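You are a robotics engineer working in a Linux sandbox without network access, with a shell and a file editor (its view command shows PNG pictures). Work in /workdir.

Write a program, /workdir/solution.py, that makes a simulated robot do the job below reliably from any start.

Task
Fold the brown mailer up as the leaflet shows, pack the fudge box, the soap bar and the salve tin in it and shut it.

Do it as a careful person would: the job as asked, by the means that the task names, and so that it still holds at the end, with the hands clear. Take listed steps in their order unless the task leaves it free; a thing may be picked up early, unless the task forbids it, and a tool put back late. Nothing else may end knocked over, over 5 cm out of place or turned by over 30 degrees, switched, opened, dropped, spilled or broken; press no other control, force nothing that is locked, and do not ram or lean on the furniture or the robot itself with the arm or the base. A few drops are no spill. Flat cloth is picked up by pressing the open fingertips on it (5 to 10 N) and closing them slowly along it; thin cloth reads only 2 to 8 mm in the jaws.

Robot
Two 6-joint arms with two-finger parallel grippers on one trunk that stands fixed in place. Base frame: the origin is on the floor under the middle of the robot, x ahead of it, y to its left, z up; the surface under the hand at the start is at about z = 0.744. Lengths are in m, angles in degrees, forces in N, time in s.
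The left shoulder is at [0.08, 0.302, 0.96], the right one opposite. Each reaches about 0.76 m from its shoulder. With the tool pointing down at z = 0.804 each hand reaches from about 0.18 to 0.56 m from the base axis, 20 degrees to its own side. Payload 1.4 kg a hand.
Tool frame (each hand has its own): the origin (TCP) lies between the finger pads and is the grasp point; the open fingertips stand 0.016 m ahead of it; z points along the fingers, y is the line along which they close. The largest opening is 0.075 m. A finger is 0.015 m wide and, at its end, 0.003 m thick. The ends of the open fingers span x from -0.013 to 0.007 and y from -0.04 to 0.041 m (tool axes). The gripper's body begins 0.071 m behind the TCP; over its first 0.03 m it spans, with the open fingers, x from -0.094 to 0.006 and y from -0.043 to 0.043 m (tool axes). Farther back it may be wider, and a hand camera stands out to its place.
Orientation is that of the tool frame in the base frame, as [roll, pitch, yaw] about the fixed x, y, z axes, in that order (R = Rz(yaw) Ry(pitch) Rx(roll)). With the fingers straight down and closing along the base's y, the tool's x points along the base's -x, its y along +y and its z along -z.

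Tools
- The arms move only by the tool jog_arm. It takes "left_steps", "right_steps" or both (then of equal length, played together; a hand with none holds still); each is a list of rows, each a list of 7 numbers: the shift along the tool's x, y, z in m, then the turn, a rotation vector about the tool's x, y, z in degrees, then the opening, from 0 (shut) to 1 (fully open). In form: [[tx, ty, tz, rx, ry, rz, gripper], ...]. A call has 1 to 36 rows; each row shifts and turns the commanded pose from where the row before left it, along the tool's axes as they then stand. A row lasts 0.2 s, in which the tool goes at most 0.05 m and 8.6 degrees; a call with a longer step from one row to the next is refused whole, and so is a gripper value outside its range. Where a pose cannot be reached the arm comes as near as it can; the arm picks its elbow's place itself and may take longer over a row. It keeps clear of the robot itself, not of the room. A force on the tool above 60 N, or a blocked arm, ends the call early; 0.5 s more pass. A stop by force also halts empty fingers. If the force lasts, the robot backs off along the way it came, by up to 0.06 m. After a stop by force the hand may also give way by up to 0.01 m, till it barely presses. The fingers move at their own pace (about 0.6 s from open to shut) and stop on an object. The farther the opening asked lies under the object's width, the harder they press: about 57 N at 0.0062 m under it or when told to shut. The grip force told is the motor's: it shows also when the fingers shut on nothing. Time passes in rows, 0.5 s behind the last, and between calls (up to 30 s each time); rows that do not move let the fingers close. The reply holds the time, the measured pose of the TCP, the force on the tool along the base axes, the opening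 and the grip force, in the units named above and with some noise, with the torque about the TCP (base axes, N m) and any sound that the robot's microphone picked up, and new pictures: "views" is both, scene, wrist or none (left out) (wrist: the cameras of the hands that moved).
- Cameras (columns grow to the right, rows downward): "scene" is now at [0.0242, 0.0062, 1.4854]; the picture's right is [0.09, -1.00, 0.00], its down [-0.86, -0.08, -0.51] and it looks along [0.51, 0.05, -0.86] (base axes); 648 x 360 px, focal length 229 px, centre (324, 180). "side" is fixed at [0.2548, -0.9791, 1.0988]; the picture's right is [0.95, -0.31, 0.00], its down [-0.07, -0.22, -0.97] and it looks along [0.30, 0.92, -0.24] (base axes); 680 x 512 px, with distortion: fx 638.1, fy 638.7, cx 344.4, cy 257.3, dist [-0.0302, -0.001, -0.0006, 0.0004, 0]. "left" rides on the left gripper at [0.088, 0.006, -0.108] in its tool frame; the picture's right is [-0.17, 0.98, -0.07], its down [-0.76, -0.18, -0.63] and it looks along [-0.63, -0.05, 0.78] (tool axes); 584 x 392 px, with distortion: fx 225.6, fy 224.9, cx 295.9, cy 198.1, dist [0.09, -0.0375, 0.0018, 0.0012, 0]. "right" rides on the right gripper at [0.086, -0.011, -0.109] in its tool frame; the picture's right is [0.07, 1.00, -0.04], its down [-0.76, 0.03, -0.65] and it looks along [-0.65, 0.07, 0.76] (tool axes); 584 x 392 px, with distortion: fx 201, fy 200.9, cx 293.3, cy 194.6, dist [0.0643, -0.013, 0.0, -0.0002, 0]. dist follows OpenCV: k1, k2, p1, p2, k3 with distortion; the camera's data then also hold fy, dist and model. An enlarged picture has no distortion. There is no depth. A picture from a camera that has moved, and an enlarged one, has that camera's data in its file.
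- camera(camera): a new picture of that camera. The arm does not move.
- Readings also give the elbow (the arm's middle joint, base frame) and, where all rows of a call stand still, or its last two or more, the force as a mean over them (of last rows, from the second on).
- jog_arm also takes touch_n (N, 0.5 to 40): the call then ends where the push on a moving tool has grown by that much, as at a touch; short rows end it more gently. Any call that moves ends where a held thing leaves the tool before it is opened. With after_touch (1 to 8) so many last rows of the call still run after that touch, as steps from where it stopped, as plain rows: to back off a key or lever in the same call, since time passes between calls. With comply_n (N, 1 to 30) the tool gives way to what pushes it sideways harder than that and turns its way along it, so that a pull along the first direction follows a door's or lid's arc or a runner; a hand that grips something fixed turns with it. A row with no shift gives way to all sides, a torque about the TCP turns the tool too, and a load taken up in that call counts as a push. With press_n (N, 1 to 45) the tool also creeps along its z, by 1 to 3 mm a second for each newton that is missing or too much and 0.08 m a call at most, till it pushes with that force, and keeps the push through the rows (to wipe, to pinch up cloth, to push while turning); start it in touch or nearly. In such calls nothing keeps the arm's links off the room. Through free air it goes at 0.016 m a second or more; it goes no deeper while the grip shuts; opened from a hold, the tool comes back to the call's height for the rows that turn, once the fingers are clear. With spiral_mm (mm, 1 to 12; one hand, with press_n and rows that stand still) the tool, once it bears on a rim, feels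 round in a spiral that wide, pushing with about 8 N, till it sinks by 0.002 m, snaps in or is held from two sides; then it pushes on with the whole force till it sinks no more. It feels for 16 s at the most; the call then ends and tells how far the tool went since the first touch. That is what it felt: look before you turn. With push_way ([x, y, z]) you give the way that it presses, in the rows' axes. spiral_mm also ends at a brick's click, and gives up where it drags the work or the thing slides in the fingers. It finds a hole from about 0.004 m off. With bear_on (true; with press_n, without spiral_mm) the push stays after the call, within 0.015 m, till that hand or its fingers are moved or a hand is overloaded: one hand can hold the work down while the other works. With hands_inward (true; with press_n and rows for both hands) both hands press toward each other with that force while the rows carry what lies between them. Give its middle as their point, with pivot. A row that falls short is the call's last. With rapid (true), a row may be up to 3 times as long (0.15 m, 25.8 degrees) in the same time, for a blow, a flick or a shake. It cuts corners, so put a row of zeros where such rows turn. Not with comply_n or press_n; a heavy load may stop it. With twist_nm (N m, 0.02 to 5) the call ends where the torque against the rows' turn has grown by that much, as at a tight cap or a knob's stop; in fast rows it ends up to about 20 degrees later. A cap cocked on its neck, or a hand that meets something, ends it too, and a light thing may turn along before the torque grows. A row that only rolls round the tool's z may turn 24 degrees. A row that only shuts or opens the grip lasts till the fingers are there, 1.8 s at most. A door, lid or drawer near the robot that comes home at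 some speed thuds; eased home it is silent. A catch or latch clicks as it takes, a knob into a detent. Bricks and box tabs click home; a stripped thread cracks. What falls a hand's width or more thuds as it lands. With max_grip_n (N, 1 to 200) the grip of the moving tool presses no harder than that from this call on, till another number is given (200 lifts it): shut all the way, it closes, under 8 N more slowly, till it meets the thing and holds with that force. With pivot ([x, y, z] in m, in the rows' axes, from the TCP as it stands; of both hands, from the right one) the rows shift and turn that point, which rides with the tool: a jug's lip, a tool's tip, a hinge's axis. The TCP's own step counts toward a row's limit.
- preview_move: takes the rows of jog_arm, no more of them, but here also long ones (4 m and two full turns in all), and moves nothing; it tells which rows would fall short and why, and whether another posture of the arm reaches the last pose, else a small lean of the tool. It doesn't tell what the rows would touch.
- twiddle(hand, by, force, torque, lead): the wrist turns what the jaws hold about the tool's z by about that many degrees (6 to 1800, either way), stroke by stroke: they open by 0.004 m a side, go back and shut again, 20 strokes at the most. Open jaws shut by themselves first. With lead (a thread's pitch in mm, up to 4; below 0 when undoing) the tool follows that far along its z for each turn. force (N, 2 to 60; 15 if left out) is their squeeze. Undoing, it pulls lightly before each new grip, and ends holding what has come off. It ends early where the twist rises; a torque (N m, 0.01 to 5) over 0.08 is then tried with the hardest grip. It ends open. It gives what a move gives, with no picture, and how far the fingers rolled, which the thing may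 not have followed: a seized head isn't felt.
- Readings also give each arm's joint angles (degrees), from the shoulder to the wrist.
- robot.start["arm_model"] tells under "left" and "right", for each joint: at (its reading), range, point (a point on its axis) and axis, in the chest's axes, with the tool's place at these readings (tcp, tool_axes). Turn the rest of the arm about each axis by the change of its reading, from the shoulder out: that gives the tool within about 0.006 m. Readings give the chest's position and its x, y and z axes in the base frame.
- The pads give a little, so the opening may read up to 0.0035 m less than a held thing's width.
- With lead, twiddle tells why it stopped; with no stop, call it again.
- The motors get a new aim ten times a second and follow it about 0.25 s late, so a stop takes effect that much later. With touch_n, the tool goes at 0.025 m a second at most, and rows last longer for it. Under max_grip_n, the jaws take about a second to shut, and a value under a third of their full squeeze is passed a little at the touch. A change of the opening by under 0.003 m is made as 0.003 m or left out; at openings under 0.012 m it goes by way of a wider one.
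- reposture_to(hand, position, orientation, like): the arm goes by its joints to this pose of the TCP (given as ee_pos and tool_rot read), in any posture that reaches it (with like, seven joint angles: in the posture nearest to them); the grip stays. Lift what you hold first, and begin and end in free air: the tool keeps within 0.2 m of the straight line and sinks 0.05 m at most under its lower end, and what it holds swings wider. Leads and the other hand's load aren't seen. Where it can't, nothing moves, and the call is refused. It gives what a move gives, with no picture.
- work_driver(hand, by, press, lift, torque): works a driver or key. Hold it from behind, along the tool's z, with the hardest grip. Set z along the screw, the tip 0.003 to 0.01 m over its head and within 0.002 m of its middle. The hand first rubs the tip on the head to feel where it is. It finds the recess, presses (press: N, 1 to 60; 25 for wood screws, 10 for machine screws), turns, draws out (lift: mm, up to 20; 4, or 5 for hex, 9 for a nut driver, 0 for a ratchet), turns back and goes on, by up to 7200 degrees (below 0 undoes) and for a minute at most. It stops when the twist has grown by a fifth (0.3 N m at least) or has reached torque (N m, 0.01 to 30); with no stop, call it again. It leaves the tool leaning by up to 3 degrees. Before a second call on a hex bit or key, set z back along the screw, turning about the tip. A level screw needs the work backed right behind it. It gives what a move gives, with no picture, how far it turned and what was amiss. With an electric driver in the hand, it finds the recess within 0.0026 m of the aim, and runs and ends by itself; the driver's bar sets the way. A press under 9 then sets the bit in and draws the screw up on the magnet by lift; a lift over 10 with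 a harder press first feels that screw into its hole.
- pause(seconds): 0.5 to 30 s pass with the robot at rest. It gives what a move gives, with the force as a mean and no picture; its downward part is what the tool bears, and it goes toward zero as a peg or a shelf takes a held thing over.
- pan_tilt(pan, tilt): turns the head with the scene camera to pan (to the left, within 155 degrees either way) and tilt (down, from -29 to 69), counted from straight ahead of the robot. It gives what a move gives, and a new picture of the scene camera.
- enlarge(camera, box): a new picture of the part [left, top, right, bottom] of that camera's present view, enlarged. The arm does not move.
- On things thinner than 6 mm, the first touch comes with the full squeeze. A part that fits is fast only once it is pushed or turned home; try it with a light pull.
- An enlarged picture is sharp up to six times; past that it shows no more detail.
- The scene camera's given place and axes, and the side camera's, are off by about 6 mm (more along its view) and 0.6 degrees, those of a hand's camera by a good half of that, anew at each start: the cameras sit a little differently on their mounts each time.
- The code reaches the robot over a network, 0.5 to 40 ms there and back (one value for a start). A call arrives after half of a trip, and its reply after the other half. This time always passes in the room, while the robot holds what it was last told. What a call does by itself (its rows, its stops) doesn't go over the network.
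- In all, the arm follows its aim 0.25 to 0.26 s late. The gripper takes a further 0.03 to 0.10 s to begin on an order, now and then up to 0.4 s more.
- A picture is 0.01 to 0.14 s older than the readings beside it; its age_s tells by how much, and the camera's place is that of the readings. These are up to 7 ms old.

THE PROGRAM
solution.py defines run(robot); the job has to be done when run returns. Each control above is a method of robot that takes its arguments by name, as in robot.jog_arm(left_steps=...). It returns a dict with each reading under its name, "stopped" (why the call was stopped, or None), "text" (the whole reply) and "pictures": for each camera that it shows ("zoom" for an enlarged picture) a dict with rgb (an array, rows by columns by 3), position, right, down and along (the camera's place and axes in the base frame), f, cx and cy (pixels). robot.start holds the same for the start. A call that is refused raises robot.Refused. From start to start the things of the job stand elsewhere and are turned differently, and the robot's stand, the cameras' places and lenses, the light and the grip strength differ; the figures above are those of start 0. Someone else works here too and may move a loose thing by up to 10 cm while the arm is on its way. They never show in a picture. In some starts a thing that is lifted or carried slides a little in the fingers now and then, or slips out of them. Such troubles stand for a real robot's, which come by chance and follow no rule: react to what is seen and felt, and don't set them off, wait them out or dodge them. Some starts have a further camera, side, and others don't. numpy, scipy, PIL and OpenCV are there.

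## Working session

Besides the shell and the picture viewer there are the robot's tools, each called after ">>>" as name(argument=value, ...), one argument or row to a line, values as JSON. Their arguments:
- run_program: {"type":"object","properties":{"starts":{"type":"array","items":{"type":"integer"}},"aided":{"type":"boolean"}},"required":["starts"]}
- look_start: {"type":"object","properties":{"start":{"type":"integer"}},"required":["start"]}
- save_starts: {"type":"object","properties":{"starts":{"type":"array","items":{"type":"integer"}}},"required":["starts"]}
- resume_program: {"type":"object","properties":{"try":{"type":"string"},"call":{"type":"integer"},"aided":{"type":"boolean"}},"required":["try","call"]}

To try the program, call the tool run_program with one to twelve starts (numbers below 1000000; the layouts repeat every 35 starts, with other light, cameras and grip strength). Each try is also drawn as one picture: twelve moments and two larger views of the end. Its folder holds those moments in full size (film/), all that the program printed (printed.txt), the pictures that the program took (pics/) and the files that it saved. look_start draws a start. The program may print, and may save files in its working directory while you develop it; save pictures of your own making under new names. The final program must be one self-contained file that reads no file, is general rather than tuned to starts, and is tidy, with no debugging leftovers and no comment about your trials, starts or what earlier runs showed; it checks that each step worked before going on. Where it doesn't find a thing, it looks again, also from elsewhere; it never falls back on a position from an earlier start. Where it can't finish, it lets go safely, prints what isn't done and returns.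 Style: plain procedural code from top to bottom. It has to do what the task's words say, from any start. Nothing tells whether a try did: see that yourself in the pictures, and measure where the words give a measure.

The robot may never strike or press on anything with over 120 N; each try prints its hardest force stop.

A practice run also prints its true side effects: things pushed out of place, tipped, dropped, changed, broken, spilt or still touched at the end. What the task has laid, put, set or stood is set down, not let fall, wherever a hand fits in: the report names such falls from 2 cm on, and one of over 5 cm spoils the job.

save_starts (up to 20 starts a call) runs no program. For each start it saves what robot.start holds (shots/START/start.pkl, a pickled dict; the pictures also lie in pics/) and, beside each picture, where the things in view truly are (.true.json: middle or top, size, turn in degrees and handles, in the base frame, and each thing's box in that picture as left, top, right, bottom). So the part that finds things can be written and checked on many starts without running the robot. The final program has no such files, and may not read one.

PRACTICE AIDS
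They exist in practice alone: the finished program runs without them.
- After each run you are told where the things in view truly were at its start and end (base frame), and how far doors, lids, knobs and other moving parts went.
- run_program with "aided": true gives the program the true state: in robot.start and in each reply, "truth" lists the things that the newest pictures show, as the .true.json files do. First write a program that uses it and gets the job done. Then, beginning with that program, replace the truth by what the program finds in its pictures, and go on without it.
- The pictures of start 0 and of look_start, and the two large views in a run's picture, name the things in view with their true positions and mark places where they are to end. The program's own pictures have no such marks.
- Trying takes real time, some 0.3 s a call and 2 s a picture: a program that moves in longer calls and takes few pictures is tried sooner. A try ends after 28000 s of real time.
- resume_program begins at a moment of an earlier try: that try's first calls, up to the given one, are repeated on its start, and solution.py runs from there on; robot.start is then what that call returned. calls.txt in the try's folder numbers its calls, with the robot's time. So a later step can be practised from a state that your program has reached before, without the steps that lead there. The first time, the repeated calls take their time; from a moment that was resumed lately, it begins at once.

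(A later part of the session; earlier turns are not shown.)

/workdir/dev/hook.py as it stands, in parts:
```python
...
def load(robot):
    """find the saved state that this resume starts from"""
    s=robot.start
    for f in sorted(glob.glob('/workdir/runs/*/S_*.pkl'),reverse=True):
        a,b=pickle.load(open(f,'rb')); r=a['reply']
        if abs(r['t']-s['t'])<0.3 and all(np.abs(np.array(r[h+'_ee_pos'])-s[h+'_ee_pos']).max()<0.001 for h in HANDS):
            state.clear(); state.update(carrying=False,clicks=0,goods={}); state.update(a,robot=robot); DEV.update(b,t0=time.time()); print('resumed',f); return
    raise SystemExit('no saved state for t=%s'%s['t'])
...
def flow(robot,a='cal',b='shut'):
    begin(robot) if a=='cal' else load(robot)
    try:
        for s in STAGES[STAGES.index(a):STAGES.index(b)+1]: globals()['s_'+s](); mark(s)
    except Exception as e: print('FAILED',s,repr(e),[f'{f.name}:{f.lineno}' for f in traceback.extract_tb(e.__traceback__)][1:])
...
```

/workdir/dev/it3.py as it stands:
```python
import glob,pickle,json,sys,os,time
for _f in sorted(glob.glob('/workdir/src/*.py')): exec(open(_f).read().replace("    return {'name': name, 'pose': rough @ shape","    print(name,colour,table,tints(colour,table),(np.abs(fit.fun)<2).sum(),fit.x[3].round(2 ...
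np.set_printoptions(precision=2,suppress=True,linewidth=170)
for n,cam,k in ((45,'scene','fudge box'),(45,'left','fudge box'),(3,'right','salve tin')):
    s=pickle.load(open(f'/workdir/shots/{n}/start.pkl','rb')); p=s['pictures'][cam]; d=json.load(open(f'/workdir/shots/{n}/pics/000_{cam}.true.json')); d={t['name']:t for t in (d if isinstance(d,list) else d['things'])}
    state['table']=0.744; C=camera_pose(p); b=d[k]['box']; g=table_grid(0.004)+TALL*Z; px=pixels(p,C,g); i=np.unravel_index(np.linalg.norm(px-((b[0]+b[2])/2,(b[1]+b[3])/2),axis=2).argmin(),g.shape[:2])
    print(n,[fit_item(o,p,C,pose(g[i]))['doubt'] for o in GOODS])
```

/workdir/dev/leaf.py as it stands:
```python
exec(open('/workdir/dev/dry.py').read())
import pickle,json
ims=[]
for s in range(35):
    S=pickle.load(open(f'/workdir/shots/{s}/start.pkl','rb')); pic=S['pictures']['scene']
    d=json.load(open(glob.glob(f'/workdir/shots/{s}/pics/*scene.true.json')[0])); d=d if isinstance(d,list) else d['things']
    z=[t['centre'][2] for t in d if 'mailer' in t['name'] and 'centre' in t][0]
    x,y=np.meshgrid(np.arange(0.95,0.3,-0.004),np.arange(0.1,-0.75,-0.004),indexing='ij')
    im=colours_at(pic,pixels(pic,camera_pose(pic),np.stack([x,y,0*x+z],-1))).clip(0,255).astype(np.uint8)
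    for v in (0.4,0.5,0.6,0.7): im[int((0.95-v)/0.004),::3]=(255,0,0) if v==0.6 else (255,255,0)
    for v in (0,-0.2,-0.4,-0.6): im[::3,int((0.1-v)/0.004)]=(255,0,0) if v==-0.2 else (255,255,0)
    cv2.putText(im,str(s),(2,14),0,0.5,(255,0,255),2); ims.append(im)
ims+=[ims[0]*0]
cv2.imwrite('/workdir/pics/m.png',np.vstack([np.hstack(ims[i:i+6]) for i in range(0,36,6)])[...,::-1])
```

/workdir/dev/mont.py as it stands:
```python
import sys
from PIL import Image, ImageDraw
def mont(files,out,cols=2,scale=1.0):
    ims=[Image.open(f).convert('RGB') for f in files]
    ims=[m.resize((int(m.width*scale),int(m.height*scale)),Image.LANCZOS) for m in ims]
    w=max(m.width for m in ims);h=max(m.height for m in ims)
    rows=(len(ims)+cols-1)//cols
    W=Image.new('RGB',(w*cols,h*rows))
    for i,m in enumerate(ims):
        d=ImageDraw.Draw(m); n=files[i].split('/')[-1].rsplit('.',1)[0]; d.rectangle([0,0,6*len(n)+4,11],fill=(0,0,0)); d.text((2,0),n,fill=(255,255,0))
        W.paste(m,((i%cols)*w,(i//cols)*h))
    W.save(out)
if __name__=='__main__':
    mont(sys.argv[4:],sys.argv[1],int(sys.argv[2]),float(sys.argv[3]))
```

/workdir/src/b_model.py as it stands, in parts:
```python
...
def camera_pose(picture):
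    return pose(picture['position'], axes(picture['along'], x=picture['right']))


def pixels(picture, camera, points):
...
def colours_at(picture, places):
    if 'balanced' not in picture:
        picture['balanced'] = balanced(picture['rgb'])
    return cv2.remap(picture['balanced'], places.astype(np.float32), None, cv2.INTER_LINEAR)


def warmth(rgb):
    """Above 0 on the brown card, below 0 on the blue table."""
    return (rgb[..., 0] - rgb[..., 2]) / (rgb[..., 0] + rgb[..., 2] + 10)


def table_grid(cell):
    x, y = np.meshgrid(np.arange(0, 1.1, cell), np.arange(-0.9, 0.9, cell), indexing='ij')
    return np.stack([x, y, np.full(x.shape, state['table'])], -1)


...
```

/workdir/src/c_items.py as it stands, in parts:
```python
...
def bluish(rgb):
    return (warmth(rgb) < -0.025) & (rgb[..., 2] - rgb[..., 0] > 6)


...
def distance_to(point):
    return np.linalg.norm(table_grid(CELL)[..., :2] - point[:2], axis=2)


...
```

```bash
cd /workdir; cat dev/v.sh; ls dev; ls runs | tail -12; cat > solution.py <<'E'
exec(open('/workdir/dev/hook.py').read())
def run(robot):
    globals()['where']=lambda *a,**k:None
    flow(robot)
E
```

```text
#!/bin/bash
# v.sh cols scale [grep] [sed range] [run]
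R=${5:-$(ls -d /workdir/runs/* | tail -1)}
rm -f /workdir/pics/m.png
python3 /workdir/dev/mont.py /workdir/pics/m.png $1 $2 $(ls $R/pics/*.png | grep -v /000_ | grep -E "${3:-.}" | sed -n "${4:-p}")
__pycache__
cal1.py
cal2.py
cal3.py
cal4.py
cal5.py
cal6.py
cal7.py
col1.py
col2.py
d1.py
d10.py
d2.py
d3.py
d4.py
d5.py
d6.py
d7.py
d8.py
d9.py
dry.py
e_walls_old.py
f_sides_earhold.py
f_sides_old.py
geo.py
hook.py
it1.py
it2.py
it3.py
kin0.py
lay1.py
lay2.py
lay3.py
leaf.py
lib.py
model.py
mont.py
rect.npy
s_roll1.py
s_side.py
t1.py
t2.py
tr.py
v.sh
091_start5
092_start28
092_start5
093_start28
094_start28
095_start28
096_start28
096_start5
097_start28
098_start28
098_start5
099_start28
```

>>> run_program(
  starts=[28,14],
  aided=true,
)

```text
start 28: the program ran to its end; ended at 141 s after 85 calls; force stops 0; side effects: none; picture: runs/100_start28/film.png
truly, at the start (base frame, m): brown mailer middle [0.455, -0.214, 0.734], turned 149.0 degrees; fudge box middle [0.44, 0.283, 0.743], turned 81.0 degrees; brown mailer inside top [0.453, -0.218, 0.736], turned 149.0 degrees; soap bar middle [0.551, 0.169, 0.742], turned 69.0 degrees; salve tin middle [0.472, -0.636, 0.742], turned -151.0 degrees; brown mailer right lid wing middle [0.266, -0.311, 0.734], turned to 0.0 degrees (shut 90.0, open 0.0); brown mailer right back ear middle [0.305, -0.228, 0.734], turned to -0.0 degrees (shut 90.0, open 0.0); brown mailer back wall middle [0.408, -0.292, 0.734], turned to -0.0 degrees (shut 90.0, open 0.0); brown mailer lid middle [0.361, -0.369, 0.734], turned to -0.0 degrees (shut 90.0, open 0.0); brown mailer right outer wall middle [0.344, -0.146, 0.734], turned to -0.0 degrees (shut 90.0, open 0.0); brown mailer tuck flap middle [0.316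, -0.443, 0.734], turned to -0.0 degrees (shut 90.0, open 0.0); brown mailer right wall top middle [0.313, -0.127, 0.734], turned to -0.0 degrees (shut 90.0, open 0.0); brown mailer right inner wall middle [0.283, -0.109, 0.734], turned to -0.0 degrees (shut 90.0, open 0.0); brown mailer left lid wing middle [0.455, -0.428, 0.734], turned to 0.0 degrees (shut 90.0, open 0.0); brown mailer left back ear middle [0.512, -0.354, 0.734], turned to 0.0 degrees (shut 90.0, open 0.0); brown mailer right front ear middle [0.399, -0.074, 0.734], turned to -0.0 degrees (shut 90.0, open 0.0)
truly, at the end (base frame, m): brown mailer middle [0.455, -0.214, 0.734], turned 149.0 degrees; fudge box middle [0.487, 0.442, 0.743], turned 81.0 degrees; brown mailer inside top [0.453, -0.218, 0.736], turned 149.0 degrees; soap bar middle [0.368, 0.501, 0.742], turned 69.0 degrees; salve tin middle [0.472, -0.636, 0.742], turned -151.0 degrees; brown mailer tuck flap middle [0.316, -0.443, 0.734], turned to -0.0 degrees (shut 90.0, open 0.0); brown mailer lid middle [0.361, -0.369, 0.734], turned to -0.0 degrees (shut 90.0, open 0.0); brown mailer right lid wing middle [0.266, -0.311, 0.734], turned to 0.0 degrees (shut 90.0, open 0.0); brown mailer left lid wing middle [0.455, -0.428, 0.734], turned to 0.0 degrees (shut 90.0, open 0.0)
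truly, parts that move: brown mailer right lid wing turns from 90 (shut) to 0 (open) degrees: 0 at the start, 0 to 0 on the way, 0 at the end; brown mailer right back ear turns from 90 (shut) to 0 (open) degrees: -0 at the start, -0 to -0 on the way, -0 at the end; brown mailer back wall turns from 90 (shut) to 0 (open) degrees: -0 at the start, -0 to -0 on the way, -0 at the end; brown mailer lid turns from 90 (shut) to 0 (open) degrees: -0 at the start, -0 to -0 on the way, -0 at the end; brown mailer right outer wall turns from 90 (shut) to 0 (open) degrees: -0 at the start, -0 to -0 on the way, -0 at the end; brown mailer tuck flap turns from 90 (shut) to 0 (open) degrees: -0 at the start, -0 to -0 on the way, -0 at the end; brown mailer right wall top turns from 90 (shut) to 0 (open) degrees: -0 at the start, -0 to -0 on the way, -0 at the end; brown mailer right inner wall turns from 90 (shut) to 0 (open) degrees: -0 at the start, -0 to -0 on the way, -0 at the end
20 blank [ 444. -215.] 148.1 | left 12 rms [2.6 0.8 0.9]
35 blank [ 444. -215.] 148.1 | right 12 rms [0.7 0.7 0.5]
SAVED cal at call 37 t=72 real=71
41 t=73 see fudge box ('fudge box', array([430., 278.]), 81, array([87., 40.]), 4.8)
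44 t=74 see soap bar ('soap bar', array([539., 165.]), 68, array([64., 41.]), 4.0)
47 t=75 see salve tin ('salve tin', array([ 457., -636.]), 141, array([57., 57.]), 1.6)
48 t=80 see fudge box ('fudge box', array([431., 281.]), -100, array([86., 40.]), 4.4)
51 t=84 pick fudge box ('left', 38.8)
54 t=90 set True [479. 435.]
58 t=91 see fudge box ('fudge box', array([477., 435.]), 81, array([87., 41.]), 4.1)
59 t=96 see soap bar ('soap bar', array([541., 165.]), 68, array([63., 41.]), 2.5)
62 t=101 pick soap bar ('left', 42.0)
65 t=108 set True [358. 495.]
73 t=109 see soap bar None
74 t=112 see soap bar None
76 t=118 see soap bar None
78 t=123 see soap bar None
80 t=127 see soap bar None
82 t=133 see soap bar None
84 t=138 see soap bar None
FAILED clear RuntimeError('the soap bar cannot be found') ['s_clear:105', 'clear_table:160', 'put_aside:150', 'find_item:144', 'require:95']

start 14: the program ran to its end; ended at 621 s after 441 calls; force stops 0; side effects: none; picture: runs/100_start14/film.png
truly, at the start (base frame, m): brown mailer middle [0.372, 0.011, 0.747], turned -43.0 degrees; fudge box middle [0.382, 0.267, 0.756], turned -124.0 degrees; brown mailer inside top [0.374, 0.013, 0.748], turned -43.0 degrees; soap bar middle [0.337, 0.542, 0.755], turned 157.0 degrees; salve tin middle [0.351, -0.257, 0.755], turned -55.0 degrees; brown mailer front wall middle [0.31, -0.056, 0.747], turned to 0.0 degrees (shut 90.0, open 0.0); brown mailer left lid wing middle [0.414, 0.219, 0.747], turned to 0.0 degrees (shut 90.0, open 0.0); brown mailer left front ear middle [0.222, 0.027, 0.747], turned to -0.0 degrees (shut 90.0, open 0.0); brown mailer left back ear middle [0.344, 0.159, 0.747], turned to 0.0 degrees (shut 90.0, open 0.0); brown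 mailer right front ear middle [0.399, -0.138, 0.747], turned to -0.0 degrees (shut 90.0, open 0.0); brown mailer left inner wall middle [0.224, 0.148, 0.747], turned to 0.0 degrees (shut 90.0, open 0.0); brown mailer left outer wall middle [0.276, 0.1, 0.747], turned to -0.0 degrees (shut 90.0, open 0.0); brown mailer left wall top middle [0.25, 0.124, 0.747], turned to -0.0 degrees (shut 90.0, open 0.0); brown mailer right outer wall middle [0.468, -0.079, 0.747], turned to -0.0 degrees (shut 90.0, open 0.0); brown mailer lid middle [0.495, 0.143, 0.747], turned to -0.0 degrees (shut 90.0, open 0.0); brown mailer back wall middle [0.434, 0.078, 0.747], turned to -0.0 degrees (shut 90.0, open 0.0)
truly, at the end (base frame, m): fudge box middle [0.45, 0.441, 0.756], turned -123.0 degrees; soap bar middle [0.337, 0.542, 0.755], turned 157.0 degrees; salve tin middle [0.343, -0.375, 0.755], turned -56.0 degrees; brown mailer left wall top middle [0.395, 0.094, 0.812], turned to 84.9 degrees (shut 90.0, open 0.0); brown mailer right wall top middle [0.395, -0.096, 0.812], turned to 84.5 degrees (shut 90.0, open 0.0); brown mailer left outer wall middle [0.395, 0.097, 0.78], turned to 89.6 degrees (shut 90.0, open 0.0); brown mailer left inner wall middle [0.395, 0.09, 0.781], turned to 94.5 degrees (shut 90.0, open 0.0); brown mailer right outer wall middle [0.395, -0.1, 0.78], turned to 89.6 degrees (shut 90.0, open 0.0); brown mailer left lid wing middle [0.395, 0.085, 0.786], turned to 91.2 degrees (shut 90.0, open 0.0); brown mailer left back ear middle [0.427, 0.094, 0.778], turned to 89.5 degrees (shut 90.0, open 0.0); brown mailer right inner wall middle [0.395, -0.093, 0.781], turned to 94.8 degrees (shut 90.0, open 0.0); brown mailer right lid wing middle [0.395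, -0.087, 0.786], turned to 91.8 degrees (shut 90.0, open 0.0); brown mailer lid middle [0.395, -0.001, 0.81], turned to 91.1 degrees (shut 90.0, open 0.0); brown mailer front wall middle [0.335, -0.001, 0.779], turned to 89.2 degrees (shut 90.0, open 0.0); brown mailer tuck flap middle [0.338, -0.001, 0.778], turned to 88.5 degrees (shut 90.0, open 0.0); brown mailer back wall middle [0.453, -0.001, 0.78], turned to 91.1 degrees (shut 90.0, open 0.0)
truly, parts that move: brown mailer front wall turns from 90 (shut) to 0 (open) degrees: 0 at the start, 0 to 160.7 on the way, 89.2 at the end; brown mailer left lid wing turns from 90 (shut) to 0 (open) degrees: 0 at the start, 0 to 158.3 on the way, 91.2 at the end; brown mailer left front ear turns from 90 (shut) to 0 (open) degrees: -0 at the start, -76.6 to 146.5 on the way, 90.1 at the end; brown mailer left back ear turns from 90 (shut) to 0 (open) degrees: 0 at the start, -41.6 to 149.6 on the way, 89.5 at the end; brown mailer right front ear turns from 90 (shut) to 0 (open) degrees: -0 at the start, -76.6 to 148.9 on the way, 89.5 at the end; brown mailer left inner wall turns from 90 (shut) to 0 (open) degrees: 0 at the start, 0 to 133.4 on the way, 94.5 at the end; brown mailer left outer wall turns from 90 (shut) to 0 (open) degrees: -0 at the start, -0 to 90.5 on the way, 89.6 at the end; brown mailer left wall top turns from 90 (shut) to 0 (open) degrees: -0 at the start, -0 to 86.1 on the way, 84.9 at the end
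1 lfe=90 lbe=90 liw=94 low=90 lwt=86 l=-0 bw=88 rwt=-0
     fw=91 lw=1 lfe=90 lbe=90 liw=94 low=90 lwt=85 l=-0 bw=88 rwt=-0
sidew 298 t=454 cheat: moved [1.6 0.8] 0.1 fw=91 bw=88 t=21 lfe=90 lbe=90 low=90 lwt=85 liw=94 rfe=85 rbe=88
SAVED one at call 300 t=456 real=636
hold_front 306 t=463 cheat: moved [-0.  -1.9] 0.4 fw=91 bw=88 t=21 lfe=90 lbe=90 low=90 lwt=85 liw=94 rfe=85 rbe=88
     rfe=85 row=0 rbe=88 rw=0 rwt=4 riw=24
     rfe=89 row=80 bw=88 rbe=89 rw=0 rwt=11 riw=40
     fw=91 rfe=90 lwt=85 row=90 l=-0 bw=88 rbe=90 rw=0 rwt=30 riw=132
     fw=91 rfe=90 lwt=85 row=90 l=-0 bw=88 rbe=90 rw=0 rwt=57 riw=123
329 NOTE ['heard: click, click'] None
     fw=91 rfe=90 lwt=85 row=90 l=-0 bw=88 rbe=90 rw=0 rwt=88 riw=93
     fw=91 rfe=90 lwt=85 row=90 l=-0 bw=88 rbe=90 rw=0 rwt=86 riw=95
sidew 343 t=506 cheat: moved [-1.2  0.6] 0.1 fw=91 bw=88 t=21 lfe=90 lbe=90 low=90 lwt=85 liw=94 rfe=90 rbe=90 row=90 rwt=85 riw=95
SAVED box at call 345 t=508 real=751
hold_front 351 t=515 cheat: moved [ 0.4 -0.6] 0.3 fw=91 bw=90 t=21 lfe=90 lbe=90 low=90 lwt=85 liw=94 rfe=90 rbe=90 row=90 rwt=85 riw=95
     fw=91 rfe=90 lwt=85 row=90 l=3 bw=90 rbe=90 rw=69 rwt=85 riw=95
     fw=91 rfe=90 lwt=85 row=90 l=-1 bw=90 rbe=90 rw=115 rwt=85 riw=95
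     fw=91 rfe=90 lwt=85 row=90 l=-1 bw=90 rbe=90 rw=159 rwt=85 riw=95
s_wings 372 t=538 cheat: moved [-0.2  1.1] 0.4 fw=91 bw=90 t=16 lfe=90 lbe=90 low=90 lwt=85 liw=94 rfe=90 rbe=90 row=90 rwt=85 riw=95 rw=92
hold_front 379 t=546 cheat: moved [-0.1 -1.6] -0.1 fw=91 bw=90 t=16 lfe=90 lbe=90 low=90 lwt=85 liw=94 rfe=90 rbe=90 row=90 rwt=85 riw=95 rw=92
     fw=91 lw=69 lfe=90 lbe=90 liw=94 low=90 lwt=85 l=-0 bw=90 rwt=85
     fw=91 lw=113 lfe=90 lbe=90 liw=94 low=90 lwt=85 l=-1 bw=90 rwt=85
     fw=91 lw=158 lfe=90 lbe=90 liw=94 low=90 lwt=85 l=-0 bw=90 rwt=85
s_wings 400 t=567 cheat: moved [0.3 1.7] -0.7 fw=91 bw=90 t=16 lfe=90 lbe=90 low=90 lwt=85 liw=94 lw=91 rfe=90 rbe=90 row=90 rwt=85 riw=95 rw=92
SAVED wings at call 402 t=568 real=875
     lw=91 l=8 bw=90 t=115 rw=92
s_bent 414 t=589 cheat: moved [0.3 0.2] 0.2 fw=91 bw=90 l=2 t=64 lfe=90 lbe=90 low=90 lwt=85 liw=94 lw=91 rfe=90 rbe=90 row=90 rwt=84 riw=95 rw=92
SAVED bent at call 416 t=590 real=905
     lw=91 l=75 bw=91 t=100 rw=92
     lw=91 l=91 bw=91 t=88 rw=92
     lw=91 l=91 bw=91 t=88 rw=92
s_shut 439 t=620 cheat: moved [ 0.2 -1.3] -0.1 fw=89 bw=91 l=91 t=88 lfe=90 lbe=90 low=90 lwt=85 liw=94 lw=91 rfe=90 rbe=90 row=90 rwt=84 riw=95 rw=92
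SAVED shut at call 441 t=621 real=951
```

```bash
cd /workdir && head -c 6500 runs/100_start14/printed.txt; ls runs/100_start28/pics | tail -22; python3 dev/mont.py pics/m.png 3 0.7 $(ls runs/100_start28/pics/*.png | grep -E '/0(67|68|69|70|74|78)_')
```

```text
20 blank [383.  10.] -42.5 | left 12 rms [1.  0.8 0.7]
35 blank [383.  10.] -42.5 | right 12 rms [3.1 1.  0.9]
SAVED cal at call 37 t=72 real=69
40 t=72 see fudge box ('fudge box', array([389., 265.]), 57, array([86., 40.]), 4.7)
43 t=74 see soap bar ('soap bar', array([342., 536.]), 158, array([71., 46.]), 0.5)
46 t=74 see salve tin ('salve tin', array([ 364., -258.]), 136, array([51., 51.]), 0.1)
47 t=78 see fudge box ('fudge box', array([391., 266.]), 57, array([88., 41.]), 4.4)
50 t=83 pick fudge box ('left', 38.3)
53 t=88 set True [457. 436.]
56 t=90 see fudge box ('fudge box', array([455., 438.]), 57, array([87., 40.]), 0.5)
57 t=94 see salve tin ('salve tin', array([ 364., -259.]), 97, array([52., 52.]), 2.2)
60 t=99 pick salve tin ('right', 49.6)
63 t=104 set True [ 358. -376.]
66 t=106 see salve tin ('salve tin', array([ 357., -376.]), 40, array([51., 51.]), 1.0)
SAVED clear at call 67 t=107 real=102
69 blank [383.  10.] -42.5 | 69 t=107 push ('left', array([378., -32.]), -28.9)
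76 blank [379. -33.] -30.3 | 76 t=118 push ('left', array([377., -29.]), -26.1)
82 blank [376. -28.] -27.4 | 82 t=126 push ('left', array([377., -41.]), -23.2)
88 blank [380. -41.] -23.5 | 88 t=135 push ('left', array([377., -50.]), -19.9)
94 blank [377. -54.] -20.8 | 94 t=142 push ('right', array([378., -32.]), -21.0)
100 blank [378. -42.] -20.5 | 100 t=152 push ('left', array([371., -34.]), -13.8)
107 blank [370. -30.] -14.3 | 107 t=160 push ('right', array([376., -20.]), -14.0)
113 blank [374. -22.] -14.6 | s_laid 115 t=169 cheat: moved [-0. -0.] 0.0 
SAVED laid at call 117 t=170 real=166
     fw=17
     fw=161 lfe=-77 lbe=0 rfe=-77 l=0 bw=0 t=-0 rbe=0
fold_front_wall 139 t=213 cheat: moved [ 0.1 -1.1] -0.0 fw=93 lfe=-42 rfe=-42
SAVED front at call 141 t=214 real=229
fold_back_wall 152 t=233 cheat: moved [-0.3  1.4] 0.0 fw=93 t=20 lfe=-42 rfe=-42
fold_back_wall 162 t=251 cheat: moved [-0.1 -1. ] 0.7 fw=93 bw=49 t=21 lfe=-42 rfe=-42
fold_back_wall 167 t=255 cheat: moved [-0.3  0.1] -0.1 fw=93 bw=49 t=21 lfe=-42 rfe=-42
fold_back_wall 177 t=271 cheat: moved [0.2 0.6] 0.4 fw=93 bw=52 t=21 lfe=-42 rfe=-42
     fw=87 lfe=-42 lbe=-42 rfe=-42 l=-3 bw=152 t=21 rbe=-42
fold_back_wall 188 t=293 cheat: moved [ 0.4 -0.5] -0.0 fw=85 bw=88 t=21 lfe=-42 lbe=-20 rfe=-42 rbe=-20
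SAVED back at call 190 t=294 real=328
shift_mailer 199 t=307 cheat: moved [ 3.  -4.5] -0.2 fw=86 bw=86 t=21 lfe=-42 lbe=-20 rfe=-42 rbe=-20
SAVED B at call 201 t=308 real=346
hold_front 207 t=318 cheat: moved [-0.3 -3.7] 0.6 fw=92 bw=83 t=21 lfe=-42 lbe=-20 rfe=-42 rbe=-20
209 NOTE ["right hand out of reach, approached as far as the arm can: row 13 (row 13: the arm would meet the robot's body; short by 0.008 m and 3.0 degrees)"] None
     fw=92 rfe=149 lwt=0 bw=83 rwt=-0
     fw=92 lwt=-0 bw=75 rbe=152 rwt=-0
s_ears 224 t=355 cheat: moved [ 0.2 -1. ] -0.6 fw=92 bw=75 t=21 lfe=-42 lbe=-20 rfe=86 rbe=88
s_ears 231 t=360 cheat: moved [-0.2  2. ] 0.2 fw=92 bw=75 t=21 lfe=-42 lbe=-20 rfe=86 rbe=88
hold_front 238 t=368 cheat: moved [-0.1 -1.3] -0.4 fw=91 bw=75 t=21 lfe=-42 lbe=-20 rfe=85 rbe=88
     fw=91 lfe=146 lwt=-0 bw=75 rwt=-0
     fw=91 lbe=150 lwt=-0 bw=74 rwt=-0
s_ears 254 t=403 cheat: moved [ 1. -0.] 0.0 fw=91 bw=74 t=21 lfe=84 lbe=86 rfe=85 rbe=88
s_ears 260 t=410 cheat: moved [ 0.  -0.1] 0.0 fw=91 bw=88 t=21 lfe=84 lbe=86 rfe=85 rbe=88
SAVED ears at call 262 t=411 real=540
     lw=1 lfe=84 lbe=86 liw=21 low=0 lwt=6
     lw=1 lfe=89 lbe=88 liw=38 low=75 lwt=16 bw=88
     fw=91 lw=1 lfe=90 lbe=90 liw=133 low=90 lwt=27 l=-0 bw=88 rwt=-0
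     fw=91 lw=1 lfe=90 lbe=90 liw=123 low=90 lwt=56 l=-0 bw=88 rwt=-0
284 NOTE ['heard: click, click'] None
     fw=91 lw=1 lfe=90 lbe=90 liw=94 low=90 lwt=86 l=-0 bw=88 rwt=-0
     fw=91 lw=1 lfe=90 lbe=90 liw=94 low=90 lwt=85 l=-0 bw=88 rwt=-0
sidew 298 t=454 cheat: moved [1.6 0.8] 0.1 fw=91 bw=88 t=21 lfe=90 lbe=90 low=90 lwt=85 liw=94 rfe=85 rbe=88
SAVED one at call 300 t=456 real=636
hold_front 306 t=463 cheat: moved [-0.  -1.9] 0.4 fw=91 bw=88 t=21 lfe=90 lbe=90 low=90 lwt=85 liw=94 rfe=85 rbe=88
     rfe=85 row=0 rbe=88 rw=0 rwt=4 riw=24
     rfe=89 row=80 bw=88 rbe=89 rw=0 rwt=11 riw=40
     fw=91 rfe=90 lwt=85 row=90 l=-0 bw=88 rbe=90 rw=0 rwt=30 riw=132
     fw=91 rfe=90 lwt=85 row=90 l=-0 bw=88 rbe=90 rw=0 rwt=57 riw=123
329 NOTE ['heard: click, click'] None
     fw=91 rfe=90 lwt=85 row=90 l=-0 bw=88 rbe=90 rw=0 rwt=88 riw=93
     fw=91 rfe=90 lwt=85 row=90 l=-0 bw=88 rbe=90 rw=0 rwt=86 riw=95
sidew 343 t=506 cheat: moved [-1.2  0.6] 0.1 fw=91 bw=88 t=21 lfe=90 lbe=90 low=90 lwt=85 liw=94 rfe=90 rbe=90 row=90 rwt=85 riw=95
SAVED box at call 345 t=508 real=751
hold_front 351 t=515 cheat: moved [ 0.4 -0.6] 0.3 fw=91 bw=90 t=21 lfe=90 lbe=90 low=90 lwt=85 liw=94 rfe=90 rbe=90 row=90 rwt=85 riw=95
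     fw=91 rfe=90 lwt=85 row=90 l=3 bw=90 rbe=90 rw=69 rwt=85 riw=95
     fw=91 rfe=90 lwt=85 row=90 l=-1 bw=90 rbe=90 rw=115 rwt=85 riw=95
     fw=91 rfe=90 lwt=85 row=90 l=-1 bw=90 rbe=90 rw=159 rwt=85 riw=95
s_wings 372 t=538 cheat: moved [-0.2  1.1] 0.4 fw=91 bw=90 t=16 lfe=90 lbe=90 low=90 lwt=85 liw=94 rfe=90 rbe=90 row=90 rwt=85 riw=95 rw=92
hold_front 379 t=546 cheat: moved [-0.1 -1.6] -0.1 fw=91 bw=90 t=16 lfe=90 lbe=90 low=90 lwt=85 liw=94 rfe=90 rbe=90 row=90 rwt=85 riw=95 rw=92
     fw=91 lw=69 lfe=90 lbe=90 liw=94 low=90 lwt=85 l=-0 bw=90 rwt=85
     fw=91 lw=113 lfe=90 lbe=90 liw=94 low=90 lwt=85 l=-1 bw=90 rwt=85
     fw=91 lw=158 lfe=90 lbe=90 liw=94 low=90 lwt=85 l=-0 bw=90 rwt=85
s_wings 400 t=567 cheat: moved [0.3 1.7] -0.7 fw=91 bw=90 t=16 lfe=90 lbe=90 low=90 lwt=85 liw=94 lw=91 rfe=90 rbe=90 row=90 rwt=85 riw=95 rw=92
SAVED wings at call 402 t=568 real=875
     lw=91 l=8 bw=90 t=115 rw=92
s_bent 414 t=589 cheat: moved [0.3 0.2] 0.2 fw=91 bw=90 l=2 t=64 lfe=90 lbe=90 low=90 lwt=85 liw=94 lw=91 rfe=90 rbe=90 row=90 rwt=84 riw=95 rw=92
SAVED bent at call 416 t=590 real=905
     lw=91 l=75 bw=91 t=100 rw=92
     lw=91 l=91 bw=91 t=88 rw=92
     lw=91 l=91 bw=91 t=88 rw=92
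s_shut 439 t=620 cheat: moved [ 0.2 -1.3] -0.1 fw=89 bw=91 l=91 t=88 lfe=90 lbe=90 low=90 lwt=85 liw=94 lw=91 rfe=90 rbe=90 row=90 rwt=84 riw=95 rw=92
SAVED shut at call 441 t=621 real=951
083_zoom.json
083_zoom.png
084_zoom.json
084_zoom.png
085_zoom.json
085_zoom.png
086_zoom.json
086_zoom.png
087_zoom.json
087_zoom.png
088_left.json
088_left.png
090_left.json
090_left.png
093_left.json
093_left.png
096_right.json
096_right.png
098_right.json
098_right.png
101_right.json
101_right.png
```

View /workdir/pics/m.png

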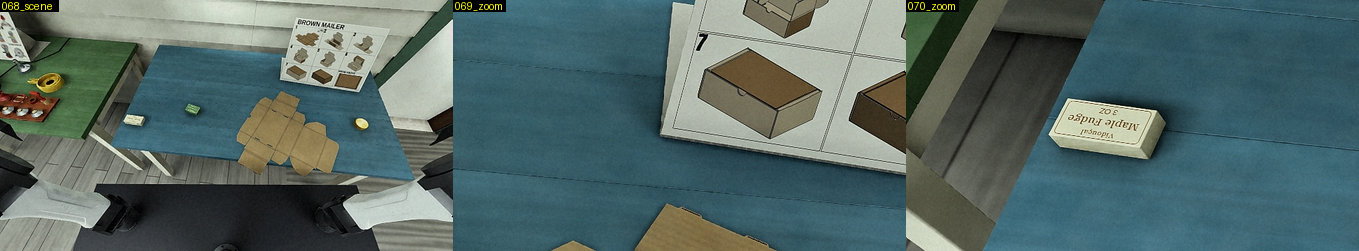

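```bash
cd /workdir && cat > dev/ch1.py <<'E'
exec(open('/workdir/dev/hook.py').read())
import sys
a,b=pickle.load(open('/workdir/runs/100_start28/S_cal.pkl','rb')); state.update(a)
pic=state['scene']; cam=camera_pose(pic)@state['head']
grid=table_grid(CELL); rgb=colours_at(pic,pixels(pic,cam,grid))
im=np.clip(rgb,0,255).astype(np.uint8).copy()
im2=im.copy(); im2[(state['inside']>0)&(state['inside']<0.008)]=(255,0,0); im2[(state['room']>0)&(state['room']<0.008)]=(255,255,0)
usual = np.median(rgb[(distance_to(on(0, 60, 0)) < 0.3) & bluish(rgb)], 0)
blue = ((warmth(rgb) < 0.45 * warmth(usual)) & (rgb[..., 2] > 0.3 * usual[2])).astype(np.uint8)
out=np.concatenate([im2[::-1,::-1],np.repeat(blue[::-1,::-1,None]*255,3,2)],1)
cv2.imwrite('pics/m1.png',cv2.resize(out[...,::-1],None,fx=1.8,fy=1.8))
E
python3 dev/ch1.py; ls runs/100_start28/pics/*scene*.png | tail -2;  python3 dev/mont.py pics/m.png 3 0.7 runs/100_start28/pics/08[12]_*.png runs/100_start28/pics/088_left.png; grep -n "shots\|def \|^for" dev/it3.py dev/leaf.py | head -30
```

```text
runs/100_start28/pics/068_scene.png
runs/100_start28/pics/081_scene.png
dev/it3.py:2:for _f in sorted(glob.glob('/workdir/src/*.py')): exec(open(_f).read().replace("    return {'name': name, 'pose': rough @ shape","    print(name,colour,table,tints(colour,table),(np.abs(fit.fun)<2).sum(),fit.x[3].round(2),goes_on.mean().round(2),rough[:2,3])\n    return {'name': name, 'pose': rough @ shape"))
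dev/it3.py:4:for n,cam,k in ((45,'scene','fudge box'),(45,'left','fudge box'),(3,'right','salve tin')):
dev/it3.py:5:    s=pickle.load(open(f'/workdir/shots/{n}/start.pkl','rb')); p=s['pictures'][cam]; d=json.load(open(f'/workdir/shots/{n}/pics/000_{cam}.true.json')); d={t['name']:t for t in (d if isinstance(d,list) else d['things'])}
dev/leaf.py:4:for s in range(35):
dev/leaf.py:5:    S=pickle.load(open(f'/workdir/shots/{s}/start.pkl','rb')); pic=S['pictures']['scene']
dev/leaf.py:6:    d=json.load(open(glob.glob(f'/workdir/shots/{s}/pics/*scene.true.json')[0])); d=d if isinstance(d,list) else d['things']
```

View /workdir/pics/m1.png

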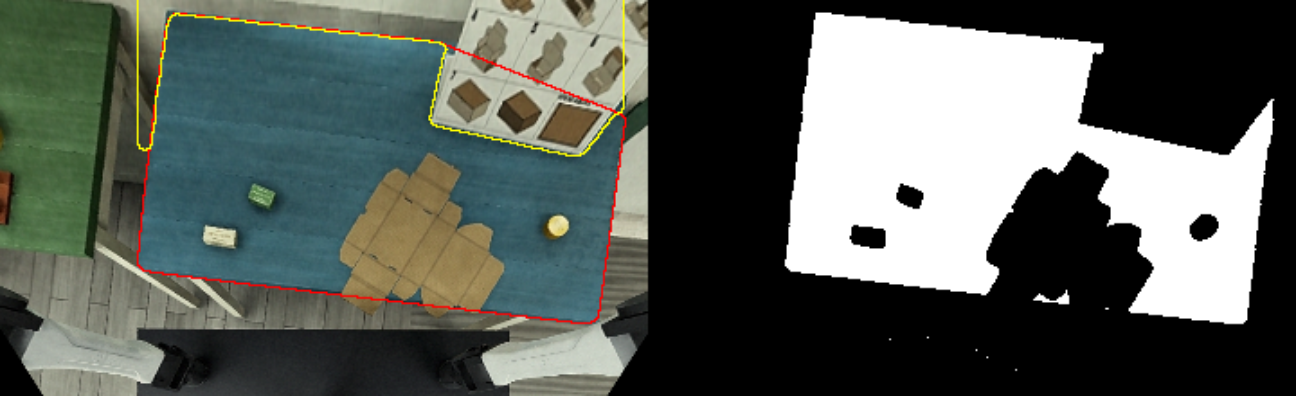

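View /workdir/pics/m.png

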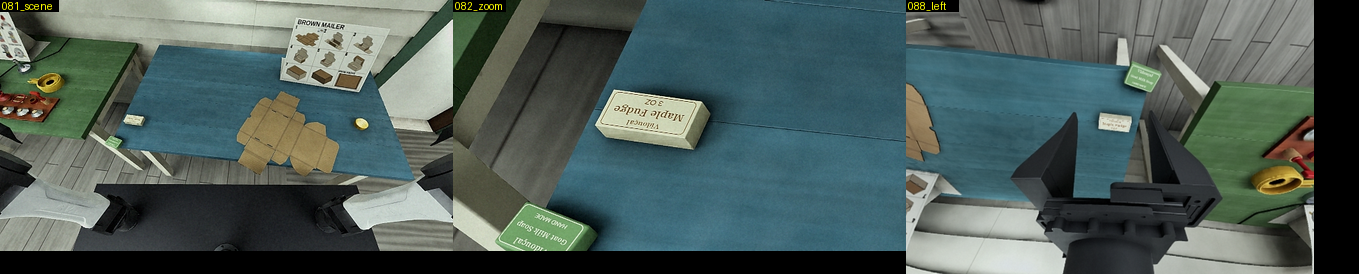

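```bash
cd /workdir && cat dev/dry.py dev/d10.py dev/leaf.py
```

```text
# offline checker: runs the program's moves without a robot; logs leeway and clearances
import glob
for _f in sorted(glob.glob('/workdir/src/*.py')): exec(compile(open(_f).read(),_f,'exec'))
from scipy.spatial import cKDTree
np.set_printoptions(precision=3,suppress=True,linewidth=170)
LOG=[]
def _box(x,y,z,d=8):
    g=[np.linspace(a,b,max(2,int((b-a)/d)+1)) for a,b in (x,y,z)]; P=np.stack(np.meshgrid(*g),-1).reshape(-1,3)
    return P[np.any([(P[:,i]==g[i][0])|(P[:,i]==g[i][-1]) for i in range(3)],0)]
_F=[]
for h in (0,3,6,10,14,18,23,28,34,40,47,54,62,67,73):
    lo=np.interp(h,(0,40,62,73),(-9.5,-47,-95,-100)); t=np.interp(h,(0,28,73),(2.3,6.5,27))
    for x in np.linspace(lo,4,max(3,int((4-lo)/5))):
        for y in (0,t/2,t): _F.append((x,y,16-h))
_F=np.array(_F)
_B=np.r_[_box((-94,6),(-48,48),(-87,-57)),_box((-76,-12),(-32,32),(-200,-87),12),_box((76,112),(-22,22),(-135,-92)),_box((6,80),(-8,8),(-125,-110))]
def cloud(gap): return np.r_[_F+(0,gap/2,0),(_F+(0,gap/2,0))*(1,-1,1),_B]/1000
def arm_cloud(hand,aim):
    fr=links(hand,true_angles(hand,aim['pose'])); return np.array([a[:3,3]*(1-u)+b[:3,3]*u for a,b in ((fr[2],fr[3]),(fr[3],fr[4]),(fr[4],fr[4]@pose(mm(55,0,0)))) for u in np.linspace(0,1,8)])
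def panel_clear(P,place,folds,skip=()):
    out={}
    for n,T in panel_poses(place,folds).items():
        if n is None or n in skip: continue
        p=carry(inverse(T),P); c=PANELS[n]['outline']; o=unit(np.cross(np.roll(c,-1,0)-c,Z))
        d=np.maximum((p@o.T-(c*o).sum(1)).max(1),0); out[n]=np.hypot(d,np.maximum(np.abs(p[:,2]-0.0015)-0.0015,0)).min()*1000
    return out
_nr=next_row
def next_row(hand,aim):
    r=_nr(hand,aim); LOG.append((hand,aim,state[hand]['order'],state[OTHER[hand]]['aim'],state['mailer'],dict(state['folds']),state.get('tag'))); return r
def call(name,**kw):
    r={'stopped':None,'text':'','t':0}
    for h in HANDS:
        q=true_angles(h,state[h]['aim']['pose']); T=links(h,q-sag(h,q))[-1]
        r.update({h+'_ee_pos':T[:3,3],h+'_tool_rot':Rotation.from_matrix(T[:3,:3]).as_euler('xyz',True),h+'_opening':state[h]['aim']['gap']/1000})
    state['reply']=r; return r
def fresh(x,y,yaw,folds={}):
    state.clear(); LOG.clear(); state.update(carrying=False,clicks=0,table=0.744,mailer=pose((x,y,0.744),turn(Z,yaw)),folds=dict(folds))
    for h in HANDS:
        T=tool_at((0.36,0.3*SIDE[h],0.894),axes((0.2,-0.3*SIDE[h],-1),x=-X))
        state[h]={'base':np.eye(4),'zeros':np.zeros(6),'mount':np.eye(4),'lead':np.zeros(6),'order':T,'aim':stop(T,75)}
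    call('')
def worst():
    return min((min(leeway(h,a['pose']),leeway(h,o)),h,t,tuple(np.round(true_angles(h,o)).astype(int).tolist())) for h,a,o,_,_,_,t in LOG)
def report(skip={}):
    tags=[]
    for e in LOG:
        if (e[6],e[0]) not in tags: tags.append((e[6],e[0]))
    for t,h in tags:
        E=[e for e in LOG if (e[6],e[0])==(t,h)]; hh=[];tb=[];pc={}
        lw=min((min(leeway(h,e[1]['pose']),leeway(h,e[2])),np.round(true_angles(h,e[2])).astype(int).tolist()) for e in E)
        for _,a,o,b,M,fo,_ in E:
            c=cloud(a['gap']); P=carry(a['pose'],c); Q=carry(b['pose'],cloud(b['gap'])); tq=cKDTree(Q); A=arm_cloud(h,a)
            hh.append(1000*min(tq.query(P)[0].min(),tq.query(A)[0].min()-0.04,cKDTree(arm_cloud(OTHER[h],b)).query(A)[0].min()-0.08)); tb.append(1000*(P[c[:,2]<-0.03,2].min()-0.744))
            for n,v in panel_clear(P[c[:,2]<0.005],M,{**fo,**a.get('folds',{})},skip.get(t,())).items(): pc[n]=min(v,pc.get(n,999))
            for n,v in panel_clear(A,M,{**fo,**a.get('folds',{})}).items(): pc['ARM '+n]=min(v-40,pc.get('ARM '+n,999))
            tb.append(1000*(A[:,2].min()-0.744)-40)
        print(t,h,len(E),'leeway %.0f'%lw[0],lw[1],'hands %.0f table %.0f'%(min(hh),min(tb)),{n:round(v) for n,v in pc.items() if v<12})
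def some(*a): pass
def where(*a): pass
def eye(*a): pass
def side(*a): pass
def look(*a): pass
def look2(*a): pass
def observe(e): state['folds'].update(e)
_fresh=fresh
def fresh(x,y,yaw,folds={}): _fresh(x,y,yaw,{**dict.fromkeys(PANELS,0.0),**folds})
def tagged(*names):
  for n in names:
    def g(*a,_f=globals()[n],_n=n,**k):
        old=state.get('tag'); state['tag']=state.get('stage','')+_n+(str(a[1]) if _n=='fold_ear' else ''); r=_f(*a,**k); state['tag']=old; return r
    globals()[n]=g
exec(open('/workdir/dev/dry.py').read())
fresh(0.38,-0.02,-28); F=state['folds']
def tag(t): state['tag']=t
def require(*a): pass
tag('fw'); fold_front_wall(); F['front wall']=90; tag('bw'); fold_back_wall(); F['back wall']=90
tag('shift'); shift_mailer('right',pose((0.40,0,0.744),turn(Z,-90))); stand_by(*HANDS)
for h in HANDS:
    tag('ear'+h); hold_front(OTHER[h]); fold_ear(h,'front',142); fold_ear(h,'back',152); tag('side'+h); raise_side(h); roll_side(h); latch_side(h); tag('wing'); F['lid']=0; fold_wing(h); release(OTHER[h])
im=np.full((500,900,3),255,np.uint8); P=lambda p:np.c_[450-p[:,1]*500,500-p[:,0]*500].astype(int)
for lim,col in ((0.30,(220,220,220)),(0.15,(255,200,150)),(0.032,(0,0,255))):
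  for h,a,*_ in LOG[::2]:
    p=np.r_[carry(a['pose'],cloud(a['gap'])[::3]),arm_cloud(h,a)]; p=P(p[p[:,2]<0.744+lim]); p=p[(p>=0).all(1)&(p<(900,500)).all(1)]; im[p[:,1],p[:,0]]=col
for x in range(0,10): cv2.line(im,(0,500-50*x),(900,500-50*x),(0,160,0)); cv2.putText(im,str(x/10),(0,500-50*x),0,0.4,0)
for y in range(-8,9): cv2.line(im,(450-50*y,0),(450-50*y,500),(0,160,0)); cv2.putText(im,str(y/10),(450-50*y,12),0,0.4,0)
cv2.circle(im,tuple(P(np.array([[0.408,0.033]]))[0].tolist()),132,(0,0,0))
cv2.imwrite('/workdir/pics/m.png',im)
exec(open('/workdir/dev/dry.py').read())
import pickle,json
ims=[]
for s in range(35):
    S=pickle.load(open(f'/workdir/shots/{s}/start.pkl','rb')); pic=S['pictures']['scene']
    d=json.load(open(glob.glob(f'/workdir/shots/{s}/pics/*scene.true.json')[0])); d=d if isinstance(d,list) else d['things']
    z=[t['centre'][2] for t in d if 'mailer' in t['name'] and 'centre' in t][0]
    x,y=np.meshgrid(np.arange(0.95,0.3,-0.004),np.arange(0.1,-0.75,-0.004),indexing='ij')
    im=colours_at(pic,pixels(pic,camera_pose(pic),np.stack([x,y,0*x+z],-1))).clip(0,255).astype(np.uint8)
    for v in (0.4,0.5,0.6,0.7): im[int((0.95-v)/0.004),::3]=(255,0,0) if v==0.6 else (255,255,0)
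    for v in (0,-0.2,-0.4,-0.6): im[::3,int((0.1-v)/0.004)]=(255,0,0) if v==-0.2 else (255,255,0)
    cv2.putText(im,str(s),(2,14),0,0.5,(255,0,255),2); ims.append(im)
ims+=[ims[0]*0]
cv2.imwrite('/workdir/pics/m.png',np.vstack([np.hstack(ims[i:i+6]) for i in range(0,36,6)])[...,::-1])
```

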